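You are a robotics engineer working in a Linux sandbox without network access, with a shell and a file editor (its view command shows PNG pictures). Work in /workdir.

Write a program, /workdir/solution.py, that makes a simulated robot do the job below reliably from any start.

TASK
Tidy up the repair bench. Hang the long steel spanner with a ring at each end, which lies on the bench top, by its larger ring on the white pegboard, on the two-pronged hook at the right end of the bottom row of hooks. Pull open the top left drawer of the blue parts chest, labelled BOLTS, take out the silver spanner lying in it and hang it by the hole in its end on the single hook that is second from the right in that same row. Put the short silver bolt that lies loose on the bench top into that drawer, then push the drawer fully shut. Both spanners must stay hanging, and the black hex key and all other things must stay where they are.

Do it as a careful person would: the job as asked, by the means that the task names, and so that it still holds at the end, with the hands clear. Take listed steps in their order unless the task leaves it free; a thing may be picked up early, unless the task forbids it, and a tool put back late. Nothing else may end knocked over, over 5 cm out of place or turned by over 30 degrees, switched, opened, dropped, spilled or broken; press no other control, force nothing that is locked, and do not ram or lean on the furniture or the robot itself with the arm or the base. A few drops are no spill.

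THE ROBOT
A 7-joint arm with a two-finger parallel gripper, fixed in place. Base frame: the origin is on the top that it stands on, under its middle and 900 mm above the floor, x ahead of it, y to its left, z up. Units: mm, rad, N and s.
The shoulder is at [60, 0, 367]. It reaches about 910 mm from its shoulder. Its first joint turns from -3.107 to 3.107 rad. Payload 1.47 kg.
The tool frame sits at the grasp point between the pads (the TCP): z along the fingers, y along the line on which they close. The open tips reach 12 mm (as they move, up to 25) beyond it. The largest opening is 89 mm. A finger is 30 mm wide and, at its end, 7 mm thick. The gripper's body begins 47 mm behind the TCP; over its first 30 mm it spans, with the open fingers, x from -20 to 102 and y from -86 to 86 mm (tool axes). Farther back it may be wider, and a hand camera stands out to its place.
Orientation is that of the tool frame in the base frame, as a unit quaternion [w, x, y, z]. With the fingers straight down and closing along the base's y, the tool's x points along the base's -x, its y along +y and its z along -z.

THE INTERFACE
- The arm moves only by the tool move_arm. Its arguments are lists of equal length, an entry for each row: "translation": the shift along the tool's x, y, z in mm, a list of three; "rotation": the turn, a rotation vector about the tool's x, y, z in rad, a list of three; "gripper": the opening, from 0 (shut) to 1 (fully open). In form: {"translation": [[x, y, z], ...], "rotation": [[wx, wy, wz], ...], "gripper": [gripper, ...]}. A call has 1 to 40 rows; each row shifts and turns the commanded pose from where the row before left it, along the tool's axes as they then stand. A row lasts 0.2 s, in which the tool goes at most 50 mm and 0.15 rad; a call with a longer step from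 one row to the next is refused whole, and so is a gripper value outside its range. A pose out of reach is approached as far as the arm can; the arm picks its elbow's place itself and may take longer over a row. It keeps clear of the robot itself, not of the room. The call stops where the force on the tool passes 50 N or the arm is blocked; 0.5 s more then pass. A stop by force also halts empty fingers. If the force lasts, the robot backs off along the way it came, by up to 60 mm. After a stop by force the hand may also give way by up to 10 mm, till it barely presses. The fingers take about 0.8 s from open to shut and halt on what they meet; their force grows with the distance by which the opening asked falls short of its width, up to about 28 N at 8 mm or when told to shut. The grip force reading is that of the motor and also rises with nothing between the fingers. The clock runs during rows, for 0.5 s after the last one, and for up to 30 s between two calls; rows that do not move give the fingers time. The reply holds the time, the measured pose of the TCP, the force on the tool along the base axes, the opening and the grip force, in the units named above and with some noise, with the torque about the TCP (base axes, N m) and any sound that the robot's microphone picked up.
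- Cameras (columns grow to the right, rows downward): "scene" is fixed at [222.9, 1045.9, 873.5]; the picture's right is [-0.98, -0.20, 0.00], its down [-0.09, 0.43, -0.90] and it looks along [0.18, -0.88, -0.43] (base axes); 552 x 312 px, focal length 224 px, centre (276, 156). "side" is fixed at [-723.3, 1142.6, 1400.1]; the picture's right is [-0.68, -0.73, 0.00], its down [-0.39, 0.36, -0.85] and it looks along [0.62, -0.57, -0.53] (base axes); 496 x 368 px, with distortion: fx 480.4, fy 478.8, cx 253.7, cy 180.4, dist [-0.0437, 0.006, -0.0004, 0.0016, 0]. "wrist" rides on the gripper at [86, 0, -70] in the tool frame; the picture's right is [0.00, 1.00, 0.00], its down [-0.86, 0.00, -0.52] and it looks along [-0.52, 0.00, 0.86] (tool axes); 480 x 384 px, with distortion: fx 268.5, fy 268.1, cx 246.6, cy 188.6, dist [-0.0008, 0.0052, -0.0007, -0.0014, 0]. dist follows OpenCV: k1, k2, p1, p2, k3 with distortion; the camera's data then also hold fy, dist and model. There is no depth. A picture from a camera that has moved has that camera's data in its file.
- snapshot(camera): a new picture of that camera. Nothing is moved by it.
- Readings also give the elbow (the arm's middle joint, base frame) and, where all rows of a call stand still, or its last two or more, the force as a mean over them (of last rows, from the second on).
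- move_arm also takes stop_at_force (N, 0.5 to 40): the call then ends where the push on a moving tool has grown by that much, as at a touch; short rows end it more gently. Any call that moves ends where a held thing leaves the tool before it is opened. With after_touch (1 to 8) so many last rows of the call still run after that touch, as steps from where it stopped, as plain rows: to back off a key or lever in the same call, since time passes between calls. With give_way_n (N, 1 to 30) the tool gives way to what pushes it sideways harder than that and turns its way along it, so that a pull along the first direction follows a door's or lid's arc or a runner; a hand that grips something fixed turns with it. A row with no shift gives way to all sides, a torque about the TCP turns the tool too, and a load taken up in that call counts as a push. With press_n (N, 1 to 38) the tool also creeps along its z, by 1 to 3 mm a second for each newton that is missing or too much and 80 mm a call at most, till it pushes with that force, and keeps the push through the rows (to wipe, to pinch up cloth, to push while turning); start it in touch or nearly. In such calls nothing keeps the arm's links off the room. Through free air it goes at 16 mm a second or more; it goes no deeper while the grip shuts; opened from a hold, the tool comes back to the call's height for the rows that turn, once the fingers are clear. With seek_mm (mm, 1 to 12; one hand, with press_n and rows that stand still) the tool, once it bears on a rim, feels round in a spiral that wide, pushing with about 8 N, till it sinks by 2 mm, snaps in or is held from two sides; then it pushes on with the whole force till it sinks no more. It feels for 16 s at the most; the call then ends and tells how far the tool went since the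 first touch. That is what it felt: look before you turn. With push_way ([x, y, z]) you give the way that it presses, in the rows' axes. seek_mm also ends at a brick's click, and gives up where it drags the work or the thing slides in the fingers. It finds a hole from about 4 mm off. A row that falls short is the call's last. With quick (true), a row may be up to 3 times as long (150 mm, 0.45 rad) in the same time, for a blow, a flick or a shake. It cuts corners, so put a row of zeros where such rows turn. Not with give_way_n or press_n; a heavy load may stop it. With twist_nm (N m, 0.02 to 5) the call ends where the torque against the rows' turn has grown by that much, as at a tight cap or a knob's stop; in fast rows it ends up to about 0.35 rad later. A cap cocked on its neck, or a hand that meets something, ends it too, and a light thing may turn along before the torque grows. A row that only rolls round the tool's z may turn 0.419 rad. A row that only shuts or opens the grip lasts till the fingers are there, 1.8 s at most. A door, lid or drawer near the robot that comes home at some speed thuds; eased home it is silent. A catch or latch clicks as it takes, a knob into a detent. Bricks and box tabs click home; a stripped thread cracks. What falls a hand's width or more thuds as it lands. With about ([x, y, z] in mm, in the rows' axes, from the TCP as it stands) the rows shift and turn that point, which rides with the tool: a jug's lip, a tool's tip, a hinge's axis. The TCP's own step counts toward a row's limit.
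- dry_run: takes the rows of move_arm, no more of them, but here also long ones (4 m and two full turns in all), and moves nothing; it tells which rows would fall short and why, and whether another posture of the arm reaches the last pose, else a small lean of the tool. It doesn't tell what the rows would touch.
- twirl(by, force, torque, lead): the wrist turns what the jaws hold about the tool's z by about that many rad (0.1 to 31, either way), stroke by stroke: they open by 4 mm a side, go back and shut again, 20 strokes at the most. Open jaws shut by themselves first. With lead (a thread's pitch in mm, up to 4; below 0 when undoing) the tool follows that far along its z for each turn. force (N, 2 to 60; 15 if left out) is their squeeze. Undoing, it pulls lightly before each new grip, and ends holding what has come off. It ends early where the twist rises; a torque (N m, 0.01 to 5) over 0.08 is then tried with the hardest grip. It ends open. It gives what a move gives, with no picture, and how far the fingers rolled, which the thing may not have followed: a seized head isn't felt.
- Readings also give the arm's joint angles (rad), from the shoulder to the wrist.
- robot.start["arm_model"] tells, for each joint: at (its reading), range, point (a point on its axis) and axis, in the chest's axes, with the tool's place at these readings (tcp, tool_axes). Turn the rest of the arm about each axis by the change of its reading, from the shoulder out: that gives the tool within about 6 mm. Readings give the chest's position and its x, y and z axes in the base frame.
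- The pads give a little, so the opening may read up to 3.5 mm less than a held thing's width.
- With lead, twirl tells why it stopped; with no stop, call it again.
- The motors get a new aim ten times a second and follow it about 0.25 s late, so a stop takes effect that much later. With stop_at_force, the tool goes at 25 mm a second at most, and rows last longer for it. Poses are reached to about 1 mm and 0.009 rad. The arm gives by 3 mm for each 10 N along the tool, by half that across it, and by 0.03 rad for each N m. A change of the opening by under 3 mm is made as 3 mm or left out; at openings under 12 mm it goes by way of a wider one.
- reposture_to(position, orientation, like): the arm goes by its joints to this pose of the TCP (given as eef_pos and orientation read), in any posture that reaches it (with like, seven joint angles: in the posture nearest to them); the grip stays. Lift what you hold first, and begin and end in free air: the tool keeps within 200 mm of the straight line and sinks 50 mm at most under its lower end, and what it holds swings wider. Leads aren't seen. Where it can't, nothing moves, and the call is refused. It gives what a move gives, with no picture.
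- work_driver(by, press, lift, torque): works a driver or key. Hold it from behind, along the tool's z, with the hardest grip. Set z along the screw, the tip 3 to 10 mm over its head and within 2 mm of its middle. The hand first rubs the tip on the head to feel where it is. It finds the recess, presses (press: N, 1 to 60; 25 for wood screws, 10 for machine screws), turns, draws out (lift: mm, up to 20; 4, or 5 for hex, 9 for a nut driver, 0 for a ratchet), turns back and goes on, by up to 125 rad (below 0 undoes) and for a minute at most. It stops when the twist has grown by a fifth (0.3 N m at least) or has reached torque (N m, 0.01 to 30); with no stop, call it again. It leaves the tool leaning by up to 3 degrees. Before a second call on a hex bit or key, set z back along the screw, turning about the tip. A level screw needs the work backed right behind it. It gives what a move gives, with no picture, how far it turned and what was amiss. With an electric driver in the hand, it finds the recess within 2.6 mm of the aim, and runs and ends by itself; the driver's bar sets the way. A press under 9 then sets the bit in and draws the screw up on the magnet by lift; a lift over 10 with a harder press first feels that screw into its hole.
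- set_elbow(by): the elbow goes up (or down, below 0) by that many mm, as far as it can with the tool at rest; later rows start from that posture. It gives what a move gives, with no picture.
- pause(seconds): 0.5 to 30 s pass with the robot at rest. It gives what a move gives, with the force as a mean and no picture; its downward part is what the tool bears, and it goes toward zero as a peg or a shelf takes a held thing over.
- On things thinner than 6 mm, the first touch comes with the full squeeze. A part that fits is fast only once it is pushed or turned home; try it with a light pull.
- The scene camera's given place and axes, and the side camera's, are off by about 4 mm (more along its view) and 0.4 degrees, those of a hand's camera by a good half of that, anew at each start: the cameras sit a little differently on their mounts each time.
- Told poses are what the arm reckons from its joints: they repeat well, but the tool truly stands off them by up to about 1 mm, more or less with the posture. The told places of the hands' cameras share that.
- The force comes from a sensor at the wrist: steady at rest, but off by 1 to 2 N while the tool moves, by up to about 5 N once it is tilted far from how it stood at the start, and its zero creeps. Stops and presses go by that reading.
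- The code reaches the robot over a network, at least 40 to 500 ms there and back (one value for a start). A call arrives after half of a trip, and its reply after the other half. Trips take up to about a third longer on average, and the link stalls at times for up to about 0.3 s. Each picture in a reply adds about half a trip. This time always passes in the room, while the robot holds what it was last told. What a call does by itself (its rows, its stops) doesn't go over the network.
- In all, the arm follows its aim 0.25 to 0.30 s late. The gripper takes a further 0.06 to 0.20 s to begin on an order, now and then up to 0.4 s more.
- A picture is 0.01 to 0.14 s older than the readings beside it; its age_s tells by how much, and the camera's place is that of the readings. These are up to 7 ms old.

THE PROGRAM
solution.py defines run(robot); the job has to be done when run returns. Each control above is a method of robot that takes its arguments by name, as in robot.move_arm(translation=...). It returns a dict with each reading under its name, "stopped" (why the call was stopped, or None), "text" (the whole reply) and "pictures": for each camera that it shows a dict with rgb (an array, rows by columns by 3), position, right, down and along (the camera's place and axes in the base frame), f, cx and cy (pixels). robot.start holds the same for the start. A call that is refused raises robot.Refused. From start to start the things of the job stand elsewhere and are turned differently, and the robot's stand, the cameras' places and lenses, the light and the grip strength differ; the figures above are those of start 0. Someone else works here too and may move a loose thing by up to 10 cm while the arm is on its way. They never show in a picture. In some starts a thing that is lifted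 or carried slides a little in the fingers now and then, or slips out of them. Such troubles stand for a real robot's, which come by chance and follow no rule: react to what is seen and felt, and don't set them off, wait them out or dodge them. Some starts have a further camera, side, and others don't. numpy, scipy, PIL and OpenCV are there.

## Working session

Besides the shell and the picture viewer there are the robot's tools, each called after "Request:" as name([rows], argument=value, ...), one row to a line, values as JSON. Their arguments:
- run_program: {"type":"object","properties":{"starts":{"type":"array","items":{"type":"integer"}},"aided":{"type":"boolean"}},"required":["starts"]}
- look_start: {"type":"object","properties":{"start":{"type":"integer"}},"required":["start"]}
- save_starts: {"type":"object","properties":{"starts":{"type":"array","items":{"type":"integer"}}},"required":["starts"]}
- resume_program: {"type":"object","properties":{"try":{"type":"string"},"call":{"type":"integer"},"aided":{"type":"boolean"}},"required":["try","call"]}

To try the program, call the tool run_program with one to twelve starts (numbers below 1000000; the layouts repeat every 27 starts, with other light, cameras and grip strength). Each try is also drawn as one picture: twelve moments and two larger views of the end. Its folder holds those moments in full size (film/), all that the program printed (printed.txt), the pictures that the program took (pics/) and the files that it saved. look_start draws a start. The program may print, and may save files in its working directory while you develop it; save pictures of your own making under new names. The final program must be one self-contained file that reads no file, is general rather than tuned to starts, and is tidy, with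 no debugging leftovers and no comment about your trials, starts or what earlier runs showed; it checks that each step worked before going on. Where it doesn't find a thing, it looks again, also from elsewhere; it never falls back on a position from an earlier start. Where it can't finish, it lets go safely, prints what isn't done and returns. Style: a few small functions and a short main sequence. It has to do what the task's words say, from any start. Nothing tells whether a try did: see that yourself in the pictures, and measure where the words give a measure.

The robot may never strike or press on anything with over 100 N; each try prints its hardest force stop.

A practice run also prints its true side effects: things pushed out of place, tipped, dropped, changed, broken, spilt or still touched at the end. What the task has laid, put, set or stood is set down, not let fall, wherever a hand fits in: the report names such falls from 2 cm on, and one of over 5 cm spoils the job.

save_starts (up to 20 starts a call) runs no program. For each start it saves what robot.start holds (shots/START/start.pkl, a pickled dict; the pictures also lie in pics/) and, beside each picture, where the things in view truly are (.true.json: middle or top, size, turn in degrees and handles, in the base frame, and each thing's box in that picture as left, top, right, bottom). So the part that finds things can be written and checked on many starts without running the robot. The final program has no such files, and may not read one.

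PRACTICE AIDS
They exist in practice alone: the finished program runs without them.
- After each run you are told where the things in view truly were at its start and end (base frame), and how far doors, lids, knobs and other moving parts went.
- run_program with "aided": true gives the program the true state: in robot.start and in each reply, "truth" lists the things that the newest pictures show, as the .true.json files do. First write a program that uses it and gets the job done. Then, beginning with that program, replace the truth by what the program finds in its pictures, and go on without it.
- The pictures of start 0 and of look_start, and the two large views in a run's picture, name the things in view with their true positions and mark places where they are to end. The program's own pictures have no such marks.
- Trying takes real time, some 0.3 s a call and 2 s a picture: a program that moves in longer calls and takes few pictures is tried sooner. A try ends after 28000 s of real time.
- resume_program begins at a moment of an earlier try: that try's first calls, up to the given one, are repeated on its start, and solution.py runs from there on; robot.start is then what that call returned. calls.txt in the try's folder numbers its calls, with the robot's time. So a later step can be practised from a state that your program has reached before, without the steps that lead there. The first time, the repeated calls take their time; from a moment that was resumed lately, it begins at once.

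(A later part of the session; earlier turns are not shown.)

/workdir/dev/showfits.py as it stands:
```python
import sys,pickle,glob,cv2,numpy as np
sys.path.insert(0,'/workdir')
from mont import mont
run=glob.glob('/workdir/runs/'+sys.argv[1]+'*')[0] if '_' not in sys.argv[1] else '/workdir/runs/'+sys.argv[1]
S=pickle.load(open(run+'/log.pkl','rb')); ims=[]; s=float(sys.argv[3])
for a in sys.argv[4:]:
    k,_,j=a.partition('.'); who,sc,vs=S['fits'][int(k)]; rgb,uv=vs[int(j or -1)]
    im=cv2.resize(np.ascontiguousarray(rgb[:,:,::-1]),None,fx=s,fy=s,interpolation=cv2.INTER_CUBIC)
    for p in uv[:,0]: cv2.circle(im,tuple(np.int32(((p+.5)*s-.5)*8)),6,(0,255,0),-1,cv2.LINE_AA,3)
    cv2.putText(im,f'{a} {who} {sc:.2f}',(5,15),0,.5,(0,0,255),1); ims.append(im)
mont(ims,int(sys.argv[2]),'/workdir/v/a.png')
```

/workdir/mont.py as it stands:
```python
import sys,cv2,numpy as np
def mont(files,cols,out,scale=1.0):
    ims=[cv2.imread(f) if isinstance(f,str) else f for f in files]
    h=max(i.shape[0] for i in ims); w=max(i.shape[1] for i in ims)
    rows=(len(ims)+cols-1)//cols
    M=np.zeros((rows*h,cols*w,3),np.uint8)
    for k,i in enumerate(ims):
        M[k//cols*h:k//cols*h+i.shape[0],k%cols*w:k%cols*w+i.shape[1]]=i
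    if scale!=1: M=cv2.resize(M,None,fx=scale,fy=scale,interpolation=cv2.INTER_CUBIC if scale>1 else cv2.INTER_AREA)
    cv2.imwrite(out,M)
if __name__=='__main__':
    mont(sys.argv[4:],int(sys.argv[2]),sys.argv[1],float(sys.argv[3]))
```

```bash
cd /workdir; grep -v truth runs/010_start0/dbg.txt | cut -c1-170 | sed -n 62,112p; grep -v truth runs/010_start1/dbg.txt | cut -c1-170 | sed -n 20,36p; python dev/showfits.py 010_start1 3 1.1 12 13 14 15 16 10
```

```text
   FIT#17 sight<straddle score 0.58 at [ 27.7 -64.9 283. ] yaw -180.0 d [ 1.4 -1.5  0. ] [ 0.   0.  -0.9]
53 132s move<touch 3 [ 88.9 -63.9 300.5] F [-0.2 -0.2  0.2] op 88.8 0.0  
54 136s move<touch 19 [ 88.5 -63.8 294.8] F [ 0.9 -0.7  5.4] op 82.9 2.8  stopped in row 12: the force on the tool changed by as much as was asked; t
55 137s move<straddle 2 [ 88.3 -63.8 292.7] F [-0.2  0.1  0.7] op 88.0 0.2  
56 144s move<pick_up 25 [ 97.  -55.8 305.6] F [-0.4 -0.2  0.2] op 21.6 0.2  
57 145s grip<pick_up 1 [ 97.  -55.8 305.6] F [-0.4 -0.1  0.2] op 26.7 0.0  
58 148s move<back_out 8 [ 97.9 -55.9 435.9] F [ 0.  -0.1 -0.2] op 26.7 0.0  
59 150s follow<travel R [136.4 -43.1 442.7] F [-0.1 -0.4 -0.5] op 26.7 0.0 [1.2, -1.1, -0.7, 2.4, -0.3, 1.5, -0.8] 
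60 152s grip<look_at 1 [136.1 -43.1 442.7] F [-0.2 -0.8 -0.7] op 88.8 0.0  
   CAND silver spanner | [  54.5 -107.9  283. ] yaw -129.4 0.80 | [ 27.1  26.  283. ] yaw 180.0 0.32 | [  27.2 -109.7  283. ] yaw -177.2 0.20
   FIT#18 search<pick_up score 0.90 at [  55.4 -107.3  283. ] yaw -128.7 d [-1.   0.3  0. ] [0.  0.  0.6]
62 156s follow<travel R [109.3 -39.6 431.6] F [-0.4 -0.9 -0.4] op 88.8 0.1 [1.3, -1.0, -0.7, 2.3, -0.4, 1.5, -0.9] 
63 157s grip<straddle 1 [109.5 -39.9 431.6] F [-0.4 -0.8 -0.2] op 25.7 0.1  
   FIT#19 sight<straddle score 0.92 at [  54.8 -107.5  283. ] yaw -128.8 d [ 0.5 -0.4  0. ] [ 0.  0. -0.]
65 164s move<go 9 [ 92.3 -60.2 340.8] F [-0.2 -0.5 -0.3] op 25.7 0.0  
   FIT#20 sight<straddle score 0.89 at [  54.4 -107.1  283. ] yaw -129.1 d [ 0.  -0.6  0. ] [ 0.   0.  -0.3]
67 167s move<touch 3 [ 87.7 -67.  314. ] F [-0.1 -0.3 -0.2] op 25.7 0.0  
68 170s move<touch 18 [ 86.3 -68.4 307.5] F [-0.2 -0.5  0.3] op 25.7 0.1  stopped in row 9: the force on the tool changed by as much as was asked; th
69 171s move<straddle 2 [ 86.2 -68.4 308.4] F [-0.5 -0.4 -0.5] op 25.7 0.0  
70 173s grip<pick_up 1 [ 86.2 -68.5 308.4] F [-0.3 -0.1 -0.5] op 13.2 27.8  
71 177s move<back_out 12 [ 79.7 -63.6 442.3] F [-0.3 -0.1 -0.7] op 13.2 27.2  
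72 180s follow<travel R [-98.7  -1.  545. ] F [-0.8  0.1  0. ] op 13.2 27.7 [1.2, -0.2, -0.5, 1.8, -0.7, 1.2, 0.5] 
73 183s follow<travel R [-294.7 -153.   632.4] F [-1.1 -0.6  0.2] op 13.2 27.8 [1.4, 0.4, -0.5, 1.3, -1.2, 1.1, 1.3] 
REFUSED reposture_to it found no way there; nothing moved [1.21, 0.82, -0.93, 0.9, -1.21, 1.3, 1.56]
REFUSED reposture_to it found no way there; nothing moved [1.15, 0.77, -0.76, 0.9, -1.35, 1.36, 1.57]
REFUSED reposture_to it found no way there; nothing moved [1.15, 0.77, -0.77, 0.9, -1.33, 1.36, 1.57]
REFUSED reposture_to it found no way there; nothing moved [1.14, 0.77, -0.75, 0.9, -1.35, 1.36, 1.57]
PRINT Trouble: the arm found no way
REFUSED reposture_to it found no way there; nothing moved [1.15, 0.77, -0.76, 0.9, -1.34, 1.36, 1.57]
REFUSED reposture_to it found no way there; nothing moved [1.15, 0.77, -0.78, 0.9, -1.33, 1.35, 1.57]
REFUSED reposture_to it found no way there; nothing moved [1.16, 0.78, -0.78, 0.9, -1.33, 1.35, 1.57]
REFUSED reposture_to it found no way there; nothing moved [1.15, 0.77, -0.78, 0.9, -1.33, 1.35, 1.57]
PRINT Trouble: the arm found no way
74 204s follow<travel R [160.  -26.4 545. ] F [-0.8  0.5 -0.2] op 13.2 27.6 [0.9, -0.8, -0.1, 2.1, -0.6, 1.8, 0.8] 
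75 205s follow<travel R [149.2  59.1 511.9] F [-0.8 -0.1  0.1] op 13.2 27.2 [1.0, -0.7, -0.5, 2.1, -0.6, 1.7, 1.3] 
76 211s move<touch 10 [150.4  90.9 394.1] F [-0.6  0.1  0.6] op 13.2 28.2  
77 214s move<touch 18 [150.1  93.6 389.1] F [ 0.  -0.6  0.8] op 13.2 27.8  stopped in row 9: the force on the tool changed by as much as was asked; th
78 216s grip<release 1 [150.1  93.7 389.1] F [-0.1 -0.1  0.4] op 25.1 0.0  
79 218s move<back_out 8 [149.9  59.  512.1] F [-0.6  0.3  0.4] op 25.1 0.1  
80 221s follow<travel R [ 104. -120.  443.] F [-0.7  0.3  0.5] op 25.1 0.0 [1.0, -0.7, -0.1, 2.3, -0.4, 1.6, 1.7] 
81 223s grip<look_at 1 [ 104.1 -119.5  442.9] F [-0.4 -0.1  0.5] op 88.8 0.1  
   CAND silver spanner | [ 23.1  18.  283. ] yaw 180.0 0.38 | [  25.2 -109.7  283. ] yaw -177.2 0.24 | [ 25.4 -26.2 283. ] yaw -165.9 0.15
   FIT#21 search<pick_up score 0.15 at [ 23.2  15.9 283. ] yaw -178.9 d [-0.   2.1  0. ] [0.  0.  1.1]
   FIT#22 search<pick_up score 0.19 at [  27.6 -108.3  283. ] yaw -179.3 d [-2.4 -1.3  0. ] [ 0.   0.  -2.1]
   FIT#23 search<pick_up score 0.11 at [ 24.8 -21.  283. ] yaw -167.6 d [-0.7 -5.2  0. ] [ 0.   0.  -1.7]
   FIT#24 search<pick_up score 0.10 at [ 27.6 -22.7 283. ] yaw 176.6 d [-1.6 -0.6  0. ] [0. 0. 5.]
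83 228s follow<travel R [104.2 -89.7 472.8] F [-0.7  0.1  0.7] op 88.8 0.1 [0.9, -0.7, -0.1, 2.2, -0.4, 1.6, 1.6] 
   CAND silver spanner | [ 27.1   4.  283. ] yaw 180.0 0.34 | [  25.1 -108.   283. ] yaw 180.0 0.23 | [169.5   0.3 283. ] yaw 42.2 0.13
   FIT#25 search<pick_up score 0.14 at [ 27.9   1.8 283. ] yaw 176.4 d [-0.8  2.2  0. ] [ 0.   0.  -3.6]
   FIT#26 search<pick_up score 0.20 at [  26.3 -111.8  283. ] yaw 174.8 d [-1.2  3.8  0. ] [ 0.   0.  -5.2]
   FIT#27 search<pick_up score 0.12 at [166.8   2.4 283. ] yaw 42.6 d [-0.6  3.4  0. ] [0.  0.  0.4]
14 38s move<touch 18 [ -30.3 -198.9   25.2] F [-0.3  0.1  1.2] op 24.2 0.2  stopped in row 10: the force on the tool changed by as much as was asked; t
15 40s move<straddle 2 [ -30.1 -199.1   26.4] F [-0.2 -0.3 -0.1] op 24.2 0.0  
16 41s grip<pick_up 1 [ -30.1 -198.9   26.5] F [-0.3 -0.1  1.2] op 12.1 24.0  
17 44s move<back_out 8 [ -31.8 -199.3  155.5] F [-0.3 -0.4 -0.9] op 12.1 23.8  
18 46s follow<travel R [ 171.6 -199.9  241.6] F [-0.6 -0.1 -1.2] op 12.1 24.4 [1.3, 0.1, -1.3, 2.3, -2.4, -0.3, -1.6] 
REFUSED reposture_to it found no way there; nothing moved [1.5, -0.58, -1.31, 2.17, -1.58, 0.01, -1.43]
REFUSED reposture_to it found no way there; nothing moved [1.38, -0.37, -1.25, 2.18, -1.52, 0.01, -1.16]
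19 51s follow<travel R [ 283.3 -126.3  476.6] F [-1.1  0.8 -0.9] op 12.1 24.3 [1.3, -0.2, -1.2, 2.1, -1.8, -0.2, -1.4] 
REFUSED reposture_to it found no way there; nothing moved [1.51, -0.5, -1.15, 2.12, -1.43, -0.0, -1.26]
20 54s follow<travel R [254.9 -55.5 575.3] F [-0.6  0.3 -1.8] op 12.1 24.1 [1.5, -0.5, -1.1, 2.1, -1.5, -0.0, -1.2] 
21 55s follow<travel R [214.4 -18.4 634.4] F [-0.3 -0.3 -1. ] op 12.1 23.9 [1.7, -0.8, -1.1, 2.1, -1.2, 0.1, -1.0] 
22 58s follow<travel R [163.    8.8 662.1] F [ 0.1  0.5 -1.2] op 12.1 23.8 [1.7, -0.9, -0.9, 2.2, 0.1, 0.2, -1.4] 
23 59s follow<travel R [ 98.4  26.1 677.4] F [ 0.4  0.3 -1.8] op 12.1 23.8 [1.9, -1.1, -0.9, 2.2, 0.4, 0.5, -1.1] 
   FIT#6 see_hold<aim_at_hook score 0.86 at [ 0.5 -0.8 25.4] yaw 0.1 d [ 0.5  0.8 -2.5] [-2.6 -4.6 -0.2]
25 62s move<go 8 [-22.2  23.8 678.9] F [ 0.1  0.5 -1.6] op 12.1 23.7  
   FIT#7 see_hold<aim_at_hook score 0.99 at [-4.4 -0.2 27.2] yaw 0.1 d [-4.8 -0.5 -1.5] [ 1.1 -1.2 -0.1]
   FIT#8 see_hook<aim_at_hook score 0.49 at [ 38.3 114.1 722.4] yaw 1.1 d [1.3 2.8 0. ] [0.  0.  1.1]
```

View /workdir/v/a.png

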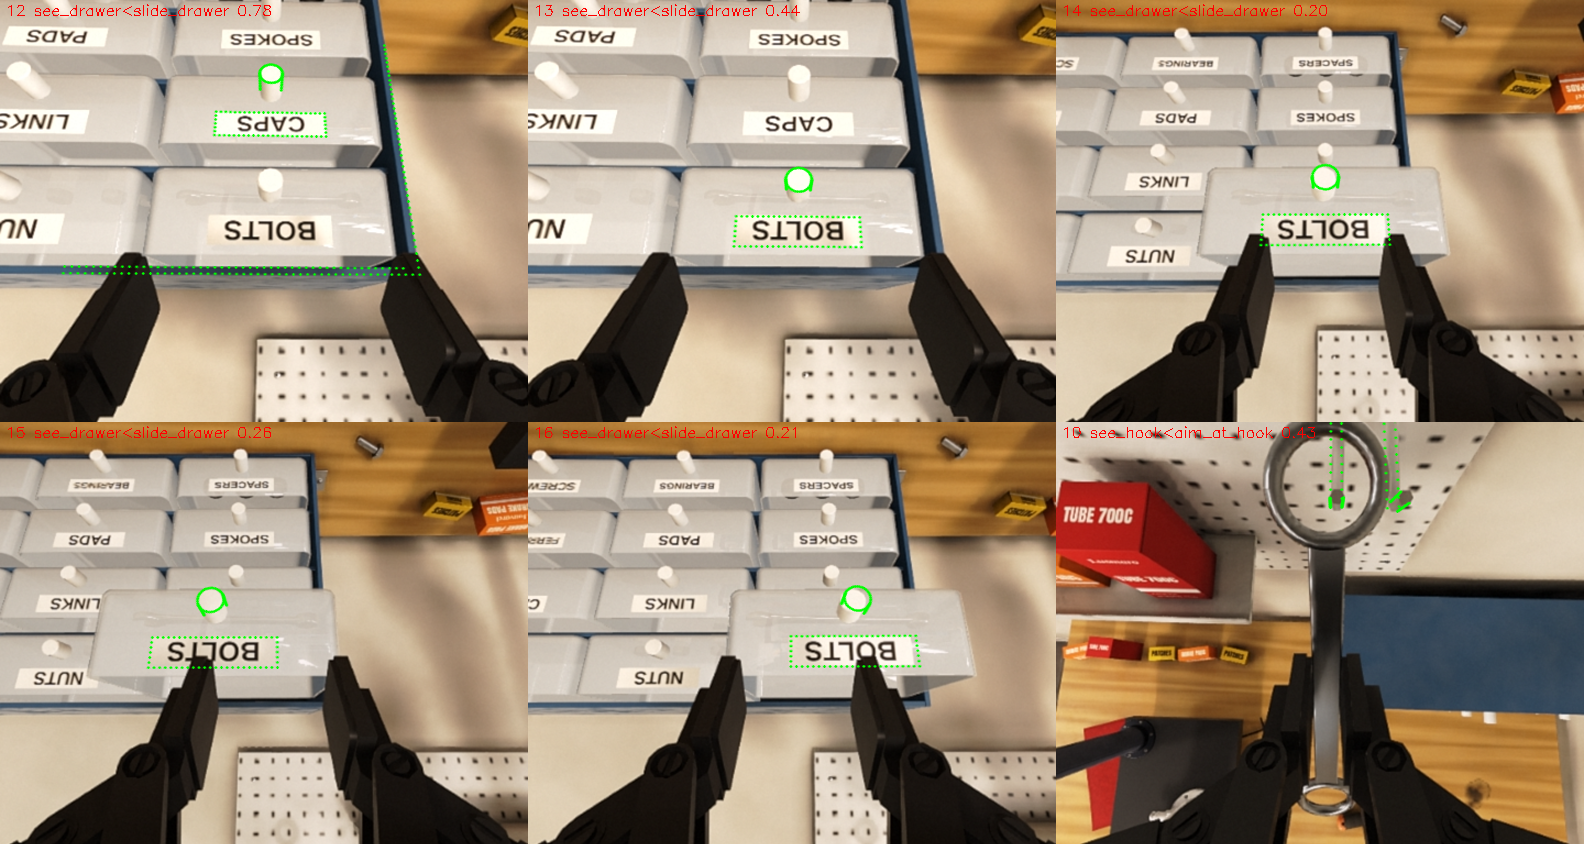

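```bash
cd /workdir && ls dev runs && wc -l dev/p_*.py && cat dev/p_head.py dev/p_arm.py
```

```text
dev:
ex1.py
ex2.py
ex3.py
ex4.py
ex_lib.py
ex_lib2.py
offl.py
p_arm.py
p_bot.py
p_find.py
p_grasp.py
p_head.py
p_task.py
p_things.py
p_vis.py
rep.py
showfits.py
t_frame.py
t_frame2.py
t_frame3.py
t_grasp.py
t_grasp2.py
t_grasp3.py
t_plan.py
t_plan2.py
t_things.py
t_things2.py
util.py
z_log.py

runs:
003_start1
004_start1
004_start20
005_start4
006_start26
007_start2
007_start4
007_start5
007_start9
008_start12
008_start13
008_start15
008_start17
008_start18
008_start19
008_start21
008_start22
008_start23
008_start24
008_start26
009_start0
010_start0
010_start1
  132 dev/p_arm.py
  115 dev/p_bot.py
   81 dev/p_find.py
  143 dev/p_grasp.py
  100 dev/p_head.py
  318 dev/p_task.py
   88 dev/p_things.py
   91 dev/p_vis.py
 1068 total
import collections
import contextlib
import functools
import itertools

import cv2
import numpy as np
from scipy import ndimage
from scipy.spatial.transform import Rotation

# The furniture, in mm from the front left foot of the parts chest. Boxes are two opposite corners.
RIGHT, IN, UP = np.eye(3)
CHEST = (598, 180, 358)
BENCH = ((-730, -400), (625, 200))
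BENCH_TOP = ((-730, -400, 0), (625, 200, 0))
CHEST_TOP = ((0, 0, 358), (598, 180, 358))
ROOM = [((-765, -405, -100), (640, 210, 5)),        # bench
        ((-2, -30, 0), (600, 210, 362)),            # chest and its knobs
        ((-765, 70, 0), (-190, 210, 125)),          # cartons along the wall
        ((-765, 95, 500), (80, 210, 1000)),         # pegboard and what is on it
        ((-3000, 197, -900), (3000, 700, 3000)),    # back wall
        ((715, -3000, -900), (1100, 700, 3000))]    # side wall

# The BOLTS drawer: its knob when it is shut, and its shape when it is pulled out.
KNOB, TRAVEL = np.array([104, -25, 298.0]), 120
OPEN_DRAWER = ((8, -150, 270), (200, 0, 346))
DRAWER_FLOOR = ((12, -118, 278), (196, 37, 278))
DRAWER_MOUTH = np.array([104, -59, 278.0])
DRAWER_WALLS = [((0, -130, 270), (208, -118.5, 344.5)), ((0, 37, 270), (208, 60, 344.5)),
                ((0, -130, 270), (12.5, 40, 344.5)), ((195.5, -130, 270), (208, 40, 344.5)),
                ((-2, -0.5, 353), (600, 180, 358)), ((-2, -0.5, 0), (6, 180, 358)), ((200, -0.5, 0), (600, 180, 358))]

# A hook: the middle between the bends of its prongs, how far they are to each side of it, and their length.
# A ring goes over the raised tip at one of the `tilts` to it, and is left `depth` mm behind the bend.
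Hook = collections.namedtuple("Hook", "bend spread length tilts depth")
DOUBLE_HOOK = Hook(np.array([37, 111.3, 722.4]), 11, 82, (0.4, 0.58), 25)
SINGLE_HOOK = Hook(np.array([-217, 121.4, 721.8]), 0, 72, (0.12, 0.24, 0.36), 6.5)
TIP, PRONG = np.array([0, -7.6, 18]), np.array([0, 1, -0.052])


class Failed(Exception):
    """A step did not work."""


# ---------------------------------------------------------------- geometry

def unit(v):
    v = np.asarray(v, float)
    return v / np.linalg.norm(v, axis=-1, keepdims=True)


def frame(position, z, x):
    """The pose at `position` with this z axis, and its x axis as near to `x` as it can be."""
    z = unit(z)
    x = unit(x - z * np.dot(x, z))
    pose = np.eye(4)
    pose[:3] = np.c_[x, np.cross(z, x), z, position]
    return pose


def heading(yaw):
    return np.array([np.cos(yaw), np.sin(yaw), 0])


def yaw_of(pose):
    return np.arctan2(pose[1, 0], pose[0, 0])


def moved(pose, shift):
    pose = pose.copy()
    pose[:3, 3] += shift
    return pose


def place(pose, points):
    return np.asarray(points, float) @ pose[:3, :3].T + pose[:3, 3]


def apart(a, b):
    """How far two poses differ, in mm; a turn counts as it shows 100 mm from its axis."""
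    return np.linalg.norm((a - b)[:3] * (100, 100, 100, 1), axis=0).max()


def between(a, b, step, turn):
    """Poses from a (left out) to b, no more than `step` mm and `turn` rad apart."""
    shift = b[:3, 3] - a[:3, 3]
    spin = Rotation.from_matrix(a[:3, :3].T @ b[:3, :3]).as_rotvec()
    count = int(max(np.linalg.norm(shift) / step, np.linalg.norm(spin) / turn)) + 1
    poses = [moved(a, shift * (k + 1) / count) for k in range(count)]
    for k, pose in enumerate(poses):
        pose[:3, :3] = a[:3, :3] @ Rotation.from_rotvec(spin * (k + 1) / count).as_matrix()
    return poses


def box_distance(points, boxes):
    """The signed distance of each point from the nearest box."""
    boxes = np.asarray(boxes)
    gap = np.maximum(boxes[:, 0] - points[..., None, :], points[..., None, :] - boxes[:, 1])
    return (np.linalg.norm(np.maximum(gap, 0), axis=-1) + np.minimum(gap.max(-1), 0)).min(-1)


# ---------------------------------------------------------------- arm model and planning

STAND = [((-145, -140, 0), (145, 225, 102)), ((-150, 120, 0), (-80, 195, 890)), ((-110, 85, 785), (-5, 195, 895))]
HAND_BALLS = np.array([(0, 0, -250, 50), (0, 0, -190, 47), (0, 0, -135, 52), (0, 35, -85, 40), (0, -35, -85, 40),
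                       (0, 50, -40, 30), (0, -50, -40, 30), (0, 35, 0, 25), (0, -35, 0, 25), (88, 0, -78, 28)], float)


def length(path):
    return np.linalg.norm(np.diff(path, axis=0), axis=1).sum()


class Arm:
    """Kinematics of the arm, for many postures at once, and its distance from what is around it."""

    def __init__(self, start):
        model, origin = start["arm_model"], np.array(start["chest position"])
        self.at, self.axes = np.array(model["at"]), unit(model["axis"])
        self.points = np.array(model["point"]) + origin
        self.low, self.high = np.array(model["range"]).T
        self.low[3] = 0.65  # the elbow stays a little bent
        self.tool = frame(model["tcp"] + origin, model["tool_axes"][2], model["tool_axes"][0])
        self.random = np.random.default_rng(0)

    def forward(self, q):
        """The tool poses, and the points and axes of the joints."""
        turn, shift = np.tile(np.eye(3), (len(q), 1, 1)), np.zeros((len(q), 3))
        points, axes = [], []
        for point, axis, angle in zip(self.points, self.axes, (q - self.at).T):
            points.append(turn @ point + shift)
            axes.append(turn @ axis)
            skew, angle = np.cross(np.eye(3), axis), angle[:, None, None]
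            turn = turn @ (np.eye(3) + np.sin(angle) * skew + (1 - np.cos(angle)) * skew @ skew)
            shift = points[-1] - turn @ point
        tool = turn @ self.tool[:3]
        tool[:, :, 3] += shift
        return tool, np.stack(points, 1), np.stack(axes, 1)

    def inverse(self, pose, q, rounds):
        """Postures near q that reach the pose, and which of them do."""
        for _ in range(rounds):
            tool, points, axes = self.forward(q)
            spin = Rotation.from_matrix(pose[:3, :3] @ tool[:, :, :3].transpose(0, 2, 1)).as_rotvec()
            error = np.c_[(pose[:3, 3] - tool[:, :, 3]) / 300, spin]
            jac = np.concatenate([np.cross(axes, tool[:, None, :, 3] - points) / 300, axes], 2)
            step = (jac @ np.linalg.solve(jac.transpose(0, 2, 1) @ jac + 1e-3 * np.eye(6), error[..., None]))[..., 0]
            q = np.clip(q + step / np.maximum(1, np.abs(step).max(1, keepdims=True) / 0.4), self.low + 0.03, self.high - 0.03)
        return q, np.abs(error).max(1) < 0.003

    def balls(self, q, hand):
        """Centres and radii of balls that cover the column (4), upper arm (5), forearm (6) and hand."""
        tool, p, a = self.forward(q)
        p, a = p.transpose(1, 0, 2), a.transpose(1, 0, 2)
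        links = [(p[0] - UP * depth, 58) for depth in (0, 80, 160, 230)]
        links += [(p[1] + 70 * a[1] + 35 * a[2], 72), (p[1] + 30 * a[1] + 130 * a[2], 60), (p[1] + 205 * a[2], 55),
                  (p[3] + 5 * a[3], 60), (p[3] - 75 * a[3], 62), (p[4] - 265 * a[4] - 65 * a[3], 62),
                  (p[4] - 230 * a[4], 58), (p[4] - 160 * a[4], 52), (p[4] - 80 * a[4] - 35 * a[5], 52),
                  (p[4] - 50 * a[5], 48), (p[4] + 15 * a[5], 52)]
        in_hand = hand[:, :3] @ tool[:, :, :3].transpose(0, 2, 1) + tool[:, None, :, 3]
        centres = np.concatenate([np.stack([centre for centre, _ in links], 1), in_hand], 1)
        return centres, np.r_[[radius for _, radius in links], hand[:, 3]]

    def clearance(self, q, room, hand):
        """How far (mm) each posture keeps from the room, the stand and the arm itself."""
        centres, radii = self.balls(q, hand)
        to_room, boxes = room
        gaps = [box_distance(place(to_room, centres[:, 7:]), boxes) - radii[7:],
                box_distance(centres[:, 5:], STAND) - radii[5:] + 15]
        for near, far in ((slice(0, 7), slice(12, None)), (slice(7, 11), slice(17, None))):
            apart = np.linalg.norm(centres[:, near, None] - centres[:, None, far], axis=-1)
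            gaps.append((apart - radii[near, None] - radii[far]).min(1) + 15)
        return np.concatenate(gaps, 1).min(1)

    def postures(self, poses, now, room, hand):
        """The best postures, with their scores, for the first pose from which the arm can go on through the others."""
        seeds = self.random.uniform(self.low, self.high, (300, 7))
        seeds[:60] = now + self.random.normal(0, 0.5, (60, 7))
        seeds[0] = now
        first, good = self.inverse(poses[0], seeds, 50)
        first = first[good]
        first = q = first[self.clearance(first, room, hand) > 10] if len(first) else first
        score = np.full(len(q), 70.0)
        for pose in [poses[0]] + [p for a, b in zip(poses, poses[1:]) for p in between(a, b, 40, 0.2)]:
            if not len(q):
                break
            q, good = self.inverse(pose, q, 5)
            spare = np.minimum(q - self.low, self.high - q).min(1)
            score = np.minimum.reduce([score, self.clearance(q, room, HAND_BALLS[:3]), 200 * spare])
            good &= score > 10
            first, q, score = first[good], q[good], score[good]
        score = score - 8 * np.linalg.norm(first - now, axis=1) - 15 * (first[:, 5] < 0)
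        return [(score[k], first[k]) for k in np.argsort(-score)[:3]]

    def route(self, start, goal, room, hand):
        """Postures from start to goal between which the joints can move straight, or None."""
        ends = self.clearance(np.array([start, goal]), room, hand)

        def free(a, b):
            q = np.linspace(a, b, int(np.abs(b - a).max() / 0.05) + 2)
            needed = np.minimum.reduce([np.full(len(q), 35.0), ends[0] - 3 + 25 * np.abs(q - start).max(1),
                                        ends[1] - 3 + 25 * np.abs(q - goal).max(1)])
            return (self.clearance(q, room, hand) > needed).all()

        def shortened(path):
            rest, path = np.concatenate([np.linspace(a, b, 6)[1:] for a, b in zip(path, path[1:])]), path[:1]
            while len(rest):
                far = next((k for k in range(len(rest) - 1, 0, -1) if free(path[-1], rest[k])), 0)
                path, rest = path + [rest[far]], rest[far + 1:]
            return path

        if free(start, goal):
            return [start, goal]
        trees, found = ([[start]], [[goal]]), []
        for attempt in range(400):
            tree, other = trees[attempt % 2], trees[1 - attempt % 2]
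            aim = start + self.random.random() * (goal - start) + self.random.normal(0, 0.3 + attempt / 200, 7)
            aim = np.clip(aim, self.low + 0.15, self.high - 0.15)
            branch, link = (min(t, key=lambda path: np.linalg.norm(path[-1] - aim)) for t in (tree, other))
            if free(branch[-1], aim):
                tree.append(branch + [aim])
                if free(aim, link[-1]):
                    found.append((tree[-1] + link[::-1])[::1 - 2 * (attempt % 2)])
            if len(found) > 3:
                break
        return shortened(shortened(min(found, key=length)[::-1])[::-1]) if found else None

    def stages(self, a, b, most):
        """Postures from a (left out) to b, between which the tool goes nearly straight."""
        first, middle, last = self.forward(np.array([a, (a + b) / 2, b]))[0][:, :, 3]
        if np.abs(b - a).max() < most and np.linalg.norm(middle - (first + last) / 2) < 90 and middle[2] > min(first[2], last[2]) - 25:
            return [b]
        return self.stages(a, (a + b) / 2, most) + self.stages((a + b) / 2, b, most)
```

```bash
cd /workdir && cat dev/p_bot.py dev/p_grasp.py
```

```text
# ---------------------------------------------------------------- the robot

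class Bot:
    """The robot, moved in the frame of the chest, with what it knows of the drawer and of the thing in its hand."""

    def __init__(self, robot):
        self.robot, self.arm, self.origin = robot, Arm(robot.start), np.eye(4)
        self.drawer, self.thing, self.held, self.way_out = 0, None, None, []
        self.read(robot.start)
        self.asked, fingers = self.opening, finger_outline(self.opening)
        view = View(robot.start["pictures"]["wrist"], self.tool)
        self.lens = -refine([view], lambda *_: fingers, np.eye(4), (8, 6, 8, 0, 0, 0.01))[0][:3, 3]

    @property
    def pose(self):
        return np.linalg.inv(self.origin) @ self.tool

    @property
    def boxes(self):
        return ROOM + [OPEN_DRAWER] * bool(self.drawer > 10)

    def read(self, reply):
        """Take in a reply, and tell whether its call ran to the end."""
        self.tool = np.eye(4)
        self.tool[:3] = np.c_[Rotation.from_quat(np.roll(reply["orientation"], -1)).as_matrix(), reply["eef_pos"]]
        self.joints, self.opening = np.array(reply["joint angles"]), reply["opening"]
        if self.thing and self.opening < 4:
            lost, self.thing = self.thing, None
            raise Failed(f"the {lost.name} slipped out of the fingers")
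        return not reply.get("stopped")

    def picture(self):
        """A picture of the hand's camera, whose place is corrected by where the fingers show in it."""
        picture = dict(self.robot.snapshot(camera="wrist")["pictures"]["wrist"])
        picture["position"] = picture["position"] + self.tool[:3, :3] @ self.lens
        return picture

    def view(self):
        return View(self.picture(), self.origin)

    def grip(self, opening):
        self.asked = opening
        self.read(self.robot.move_arm(translation=[[0, 0, 0]], rotation=[[0, 0, 0]], gripper=[min(opening / 89, 1)]))

    def release(self, opening):
        self.thing = None
        self.grip(opening)

    def move(self, *poses, step=45, force=None, opening=None):
        """Go through the poses in rows of `step` mm, but only up to a touch of `force`. Tell whether none came."""
        path = [self.pose]
        for pose in poses:
            path += between(path[-1], pose, step, min(0.14, step / 50))
        rows = [np.linalg.inv(a) @ b for a, b in zip(path, path[1:] + path[-1:])]
        openings = np.interp(np.arange(len(rows)), (-1, len(rows) - 2), (self.asked, opening or self.asked))
        self.asked = openings[-1]
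        for k in range(0, len(rows), 40):
            part = np.array(rows[k:k + 40])
            if not self.read(self.robot.move_arm(
                    translation=part[:, :3, 3].tolist(), rotation=Rotation.from_matrix(part[:, :3, :3]).as_rotvec().tolist(),
                    gripper=np.minimum(openings[k:k + 40] / 89, 1).tolist(), **({"stop_at_force": force} if force else {}))):
                return False
        return True

    def go(self, *poses, **how):
        """A move that has to arrive."""
        if not self.move(*poses, **how) or apart(self.pose, poses[-1]) > 6:
            raise Failed("the hand did not get where it should")

    def touch(self, pose, way, force):
        """Feel along `way` for something that is expected at the pose, and tell how far beyond it that was."""
        if self.move(moved(pose, -7 * way), step=15, force=8) and self.move(moved(pose, 9 * way), step=1, force=force):
            raise Failed("the hand felt nothing where it should")
        return (self.pose - pose)[:3, 3] @ way

    def back_out(self):
        """Return to free air."""
        poses, self.way_out = self.way_out, []
        if poses:
            self.move(*poses, step=20)

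    def travel(self, options, merits=itertools.repeat(0)):
        """Go to the first pose of one option, in a posture that reaches its other poses too; return its number."""
        room, hand = (np.linalg.inv(self.origin), self.boxes), HAND_BALLS
        if self.thing:
            along = np.outer(np.linspace(0, 2, 5), self.thing.middle)
            hand = np.r_[hand, np.c_[place(self.held, along), np.full(5, 22)]]
        for most in (1.3, 0.9, 0.6, 0.6):
            goals = [(score + merit, number, posture) for number, (poses, merit) in enumerate(zip(options, merits))
                     for score, posture in self.arm.postures([self.origin @ pose for pose in poses], self.joints, room, hand)]
            if not goals:
                break
            best = (-np.inf, None, None)
            for score, number, posture in sorted(goals, key=lambda goal: -goal[0])[:8]:
                path = score > best[0] and self.arm.route(self.joints, posture, room, hand)
                if path:
                    best = max(best, (score - 12 * (length(path) - length([path[0], path[-1]])), number, path), key=lambda b: b[0])
            _, number, path = best
            if path and self.follow(path, self.origin @ options[number][0], most):
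                return number
        raise Failed("the arm found no way")

    def follow(self, path, last, most):
        """Take the joints along a path that ends at the tool pose `last`; tell whether that worked."""
        stages = [q for a, b in zip(path, path[1:]) for q in self.arm.stages(a, b, most)]
        try:
            for posture, tool in zip(stages, [*self.arm.forward(np.array(stages))[0][:-1], last[:3]]):
                turn = np.roll(Rotation.from_matrix(tool[:, :3]).as_quat(), 1)
                if not self.read(self.robot.reposture_to(position=tool[:, 3].tolist(), orientation=turn.tolist(), like=posture.tolist())):
                    return False
        except self.robot.Refused:
            return False
        return True


# ---------------------------------------------------------------- grasps

# A way to straddle a thing. A stroke goes on from there to the pose `last` and the opening `narrow`.
Grip = collections.namedtuple("Grip", "merit tool opening last narrow", defaults=(None, None))


def tip_depth(opening):
    """How far the finger tips reach beyond the TCP: they swing out as they close."""
    return np.sqrt(55 ** 2 - (opening / 2 - 9) ** 2) - 30


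@functools.cache
def hand_points(opening):
    """Points along the outer edges of the fingers, their links, the gripper's body and the camera."""
    y, tip, swing = opening / 2, tip_depth(opening), np.arcsin((opening / 2 - 9) / 55) + 0.463
    knuckle = 35 + 55.5 * np.sin(swing), 55.5 * np.cos(swing) - 91
    lines = [[(15, y, tip), (15, y + 7, tip), (15, y + 7, tip - 36), (15, y, tip - 60)],
             [(7, y + 14, tip - 10), (7, y + 16, tip - 41), (7, y + 34, tip - 59), (7, *knuckle), (7, 50, knuckle[1] - 24)]]
    lines += [np.multiply(line, (-1, 1, 1)) for line in lines]
    lines += [[(-20, 0, -47), (-20, 43, -47), (-14, 50, -50), (20, 50, -50), (27, 43, -47), (27, 0, -47)],
              [(-20, 45, -47), (-27, 45, -110)], [(27, 45, -47), (32, 45, -110)], [(-30, 20, -83), (-56, 20, -83), (-56, 20, -120)],
              [(40, 6, -120), (74, 14, -78), (97, 14, -63), (110, 14, -84)]]
    side = np.concatenate([polyline(line, 6)[:, 0] for line in lines] + [[line[-1] for line in lines]])
    return np.r_[side, side * [1, -1, 1]]


def pinch(point, yaw, lean, opening):
    """The tool pose that has the finger tips just over the ground on both sides of a point on it.

    The tool's x points to `yaw`, and the hand leans by `lean` toward its camera.
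    """
    way, slope = heading(yaw), np.tan(abs(lean))
    tool = frame(point + UP, -UP * np.cos(lean) - way * np.sin(lean), way)
    corner = np.copysign(15, lean), 0, tip_depth(opening)
    ahead = np.copysign(min(30, 5 / (slope + 1e-9)) - 5 * slope, lean) / 2
    return moved(tool, way * ahead - tool[:3, :3] @ corner)


def backed(tool, distance):
    return moved(tool, -distance * tool[:3, 2])


def gaps(poses, points, boxes):
    """For each pose, how far the points that ride with it keep from the boxes."""
    poses = np.float32(poses)
    return box_distance(np.float32(points) @ poses[:, :3, :3].transpose(0, 2, 1) + poses[:, None, :3, 3], np.float32(boxes)).min(1)


def path_gap(poses, points, boxes):
    return gaps([p for a, b in zip(poses, poses[1:]) for p in between(a, b, 7, 0.07)], points, boxes).min()


def roomy(grips, boxes, least, count):
    """The best of the grips that leave the hand room to come in along its axis."""
    kept = []
    for grip in sorted(grips, key=lambda grip: -grip.merit):
        if len(kept) >= count and grip.merit + 10 < kept[count - 1].merit:
            break
        if gaps([grip.tool], hand_points(grip.opening), boxes)[0] > least:
            gap = path_gap([backed(grip.tool, 100), grip.tool], hand_points(grip.opening), boxes)
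            if gap > least:
                kept = sorted(kept + [grip._replace(merit=grip.merit + min(gap, 10))], key=lambda grip: -grip.merit)
    return kept[:count]


def pinches(thing, pose, wanted, openings, leans):
    """Grips across the thing, best with the `wanted` lean. A spanner's ring is on the camera's side, where it shows."""
    return [Grip(0.2 * opening - 0.12 * abs(shift) - 20 * abs(lean - wanted),
                 pinch(thing.under(pose, thing.grip + shift), yaw_of(pose) + flip, lean, opening), opening)
            for opening, shift, lean in itertools.product(openings, thing.leeway, np.radians(leans))
            for flip in ((0, np.pi) if thing is BOLT else (0,))]


def open_grips(thing, pose, wanted, view, origin, boxes):
    """Grips on a thing that lies in the open, clear of the furniture, the robot's stand and what lies beside it."""
    grips, foreign = [], bare(view)
    for grip in pinches(thing, pose, wanted, (thing.width + 20, thing.width + 12), range(-24, 25, 12)):
        x, y = np.meshgrid(np.arange(-16, 17, 2), np.outer((1, -1), np.arange(thing.width / 2 + 6, grip.opening / 2 + 10)))
        along = place(np.linalg.inv(pose) @ grip.tool, (0, 0, tip_depth(grip.opening)))[0]
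        clutter = view.sample(foreign, place(pose, np.dstack([x + along, y, 0 * x - thing.rest]))).mean()
        if path_gap([origin @ backed(grip.tool, 100), origin @ grip.tool], hand_points(grip.opening), STAND) > 2:
            grips.append(grip._replace(merit=grip.merit - 100 * clutter))
    return roomy(grips, boxes, 3, 10)


def twists(thing, pose, ring_forward):
    """Strokes that straddle a spanner slantwise and close part way, which turns it onto the drawer's diagonal."""
    yaw, options = yaw_of(pose), []
    for opening, lean in itertools.product((40, 52, 64, 76, 88), np.radians(range(-40, 41, 4))):
        slope, angles = np.tan(abs(lean)) + 1e-9, np.radians(np.arange(75))
        skew = angles[opening * np.cos(angles) - min(30, 8 / slope + 8 * slope) * np.sin(angles) > thing.width + 9].max()
        for turn, flip, offset in itertools.product((skew, -skew), (0, np.pi), (14, 20, 26)):
            ring, way = heading(yaw + turn), yaw + turn + flip
            spare = np.arcsin(abs(ring[1])) - 0.82
            narrow = round((thing.width + 30 * np.sin(spare)) / np.cos(spare) + 3.5)
            offset = -offset * np.sign(ring[1])
            if spare > 0 and narrow < opening:
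                first = pinch(thing.under(pose, -thing.middle[0] - offset), way, lean, opening)
                last = pinch(DRAWER_MOUTH + (offset * ring[0], 4, 0), way, 0, narrow)
                merit = 3 * ((offset > 0) == ring_forward) - 6 * abs(lean) - 0.2 * abs(abs(offset) - 20)
                options.append(Grip(merit, first, opening, last, narrow))
    return options


def rakes(thing, pose):
    """Strokes that reach behind a spanner deep in the drawer and draw it forward."""
    middle = thing.under(pose, -thing.middle[0])

    def behind(depth, lean):
        tool = pinch(middle, np.pi / 2, lean, 24)
        return moved(tool, IN * (depth + 11 + 25 * abs(pose[1, 0]) - place(tool, (-15, 0, tip_depth(24)))[1]))

    leans = np.radians(range(-44, -15, 4)) if middle[1] > DRAWER_MOUTH[1] + 10 else []
    return [Grip(6 * lean - 20, behind(middle[1], lean), 24, behind(DRAWER_MOUTH[1], -0.3), 24) for lean in leans]


def drawer_grips(thing, pose, wanted):
    """Grips on a spanner in the drawer or, where the hand has no room for one, strokes that move it to a better place."""
    strokes = twists(thing, pose, wanted >= 0) + rakes(thing, pose)
    return (roomy(pinches(thing, pose, wanted, [thing.width + 13], range(-24, 25, 4)), DRAWER_WALLS, 4.5, 3)
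            or roomy(strokes, DRAWER_WALLS, 4.5, 3) or roomy(strokes, DRAWER_WALLS, 2, 3))


def sweep(first, stroke):
    """The poses of a stroke, which keep the finger tips level while the fingers close."""
    poses = between(first, stroke.last, apart(first, stroke.last) / 24, 0.03)
    tips = [place(pose, hand_points(round(opening)))[:, 2].min()
            for pose, opening in zip([first] + poses, np.linspace(stroke.opening, stroke.narrow, len(poses) + 1))]
    return [moved(pose, UP * (tips[0] + 0.5 - tip)) for pose, tip in zip(poses, tips[1:])]


def way_out_of_drawer(thing, held, tool):
    """Tool poses that lift the held thing, turn it across the drawer and take it up through the opening."""
    yaw = yaw_of(tool @ held)
    across = np.pi * np.round(yaw / np.pi)
    body, paths = place(held, thing.loops[0]), []
    for slant, lift, share in itertools.product((0.2, 0.35), (8, 20, 32), (0, 0.15, 0.35)):
        way = heading(across + np.clip(yaw - across, -slant, slant))
        last = frame(DRAWER_MOUTH + 50 * UP - thing.middle[0] * way, UP, way) @ np.linalg.inv(held)
        paths.append([tool, moved(tool, lift * UP + share * (last - tool)[:3, 3] * [1, 1, 0]), last, moved(last, 90 * UP)])
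    return max(paths, key=lambda path: min(path_gap(path, hand_points(thing.width), DRAWER_WALLS) - 3, path_gap(path, body, DRAWER_WALLS)))[1:]
```

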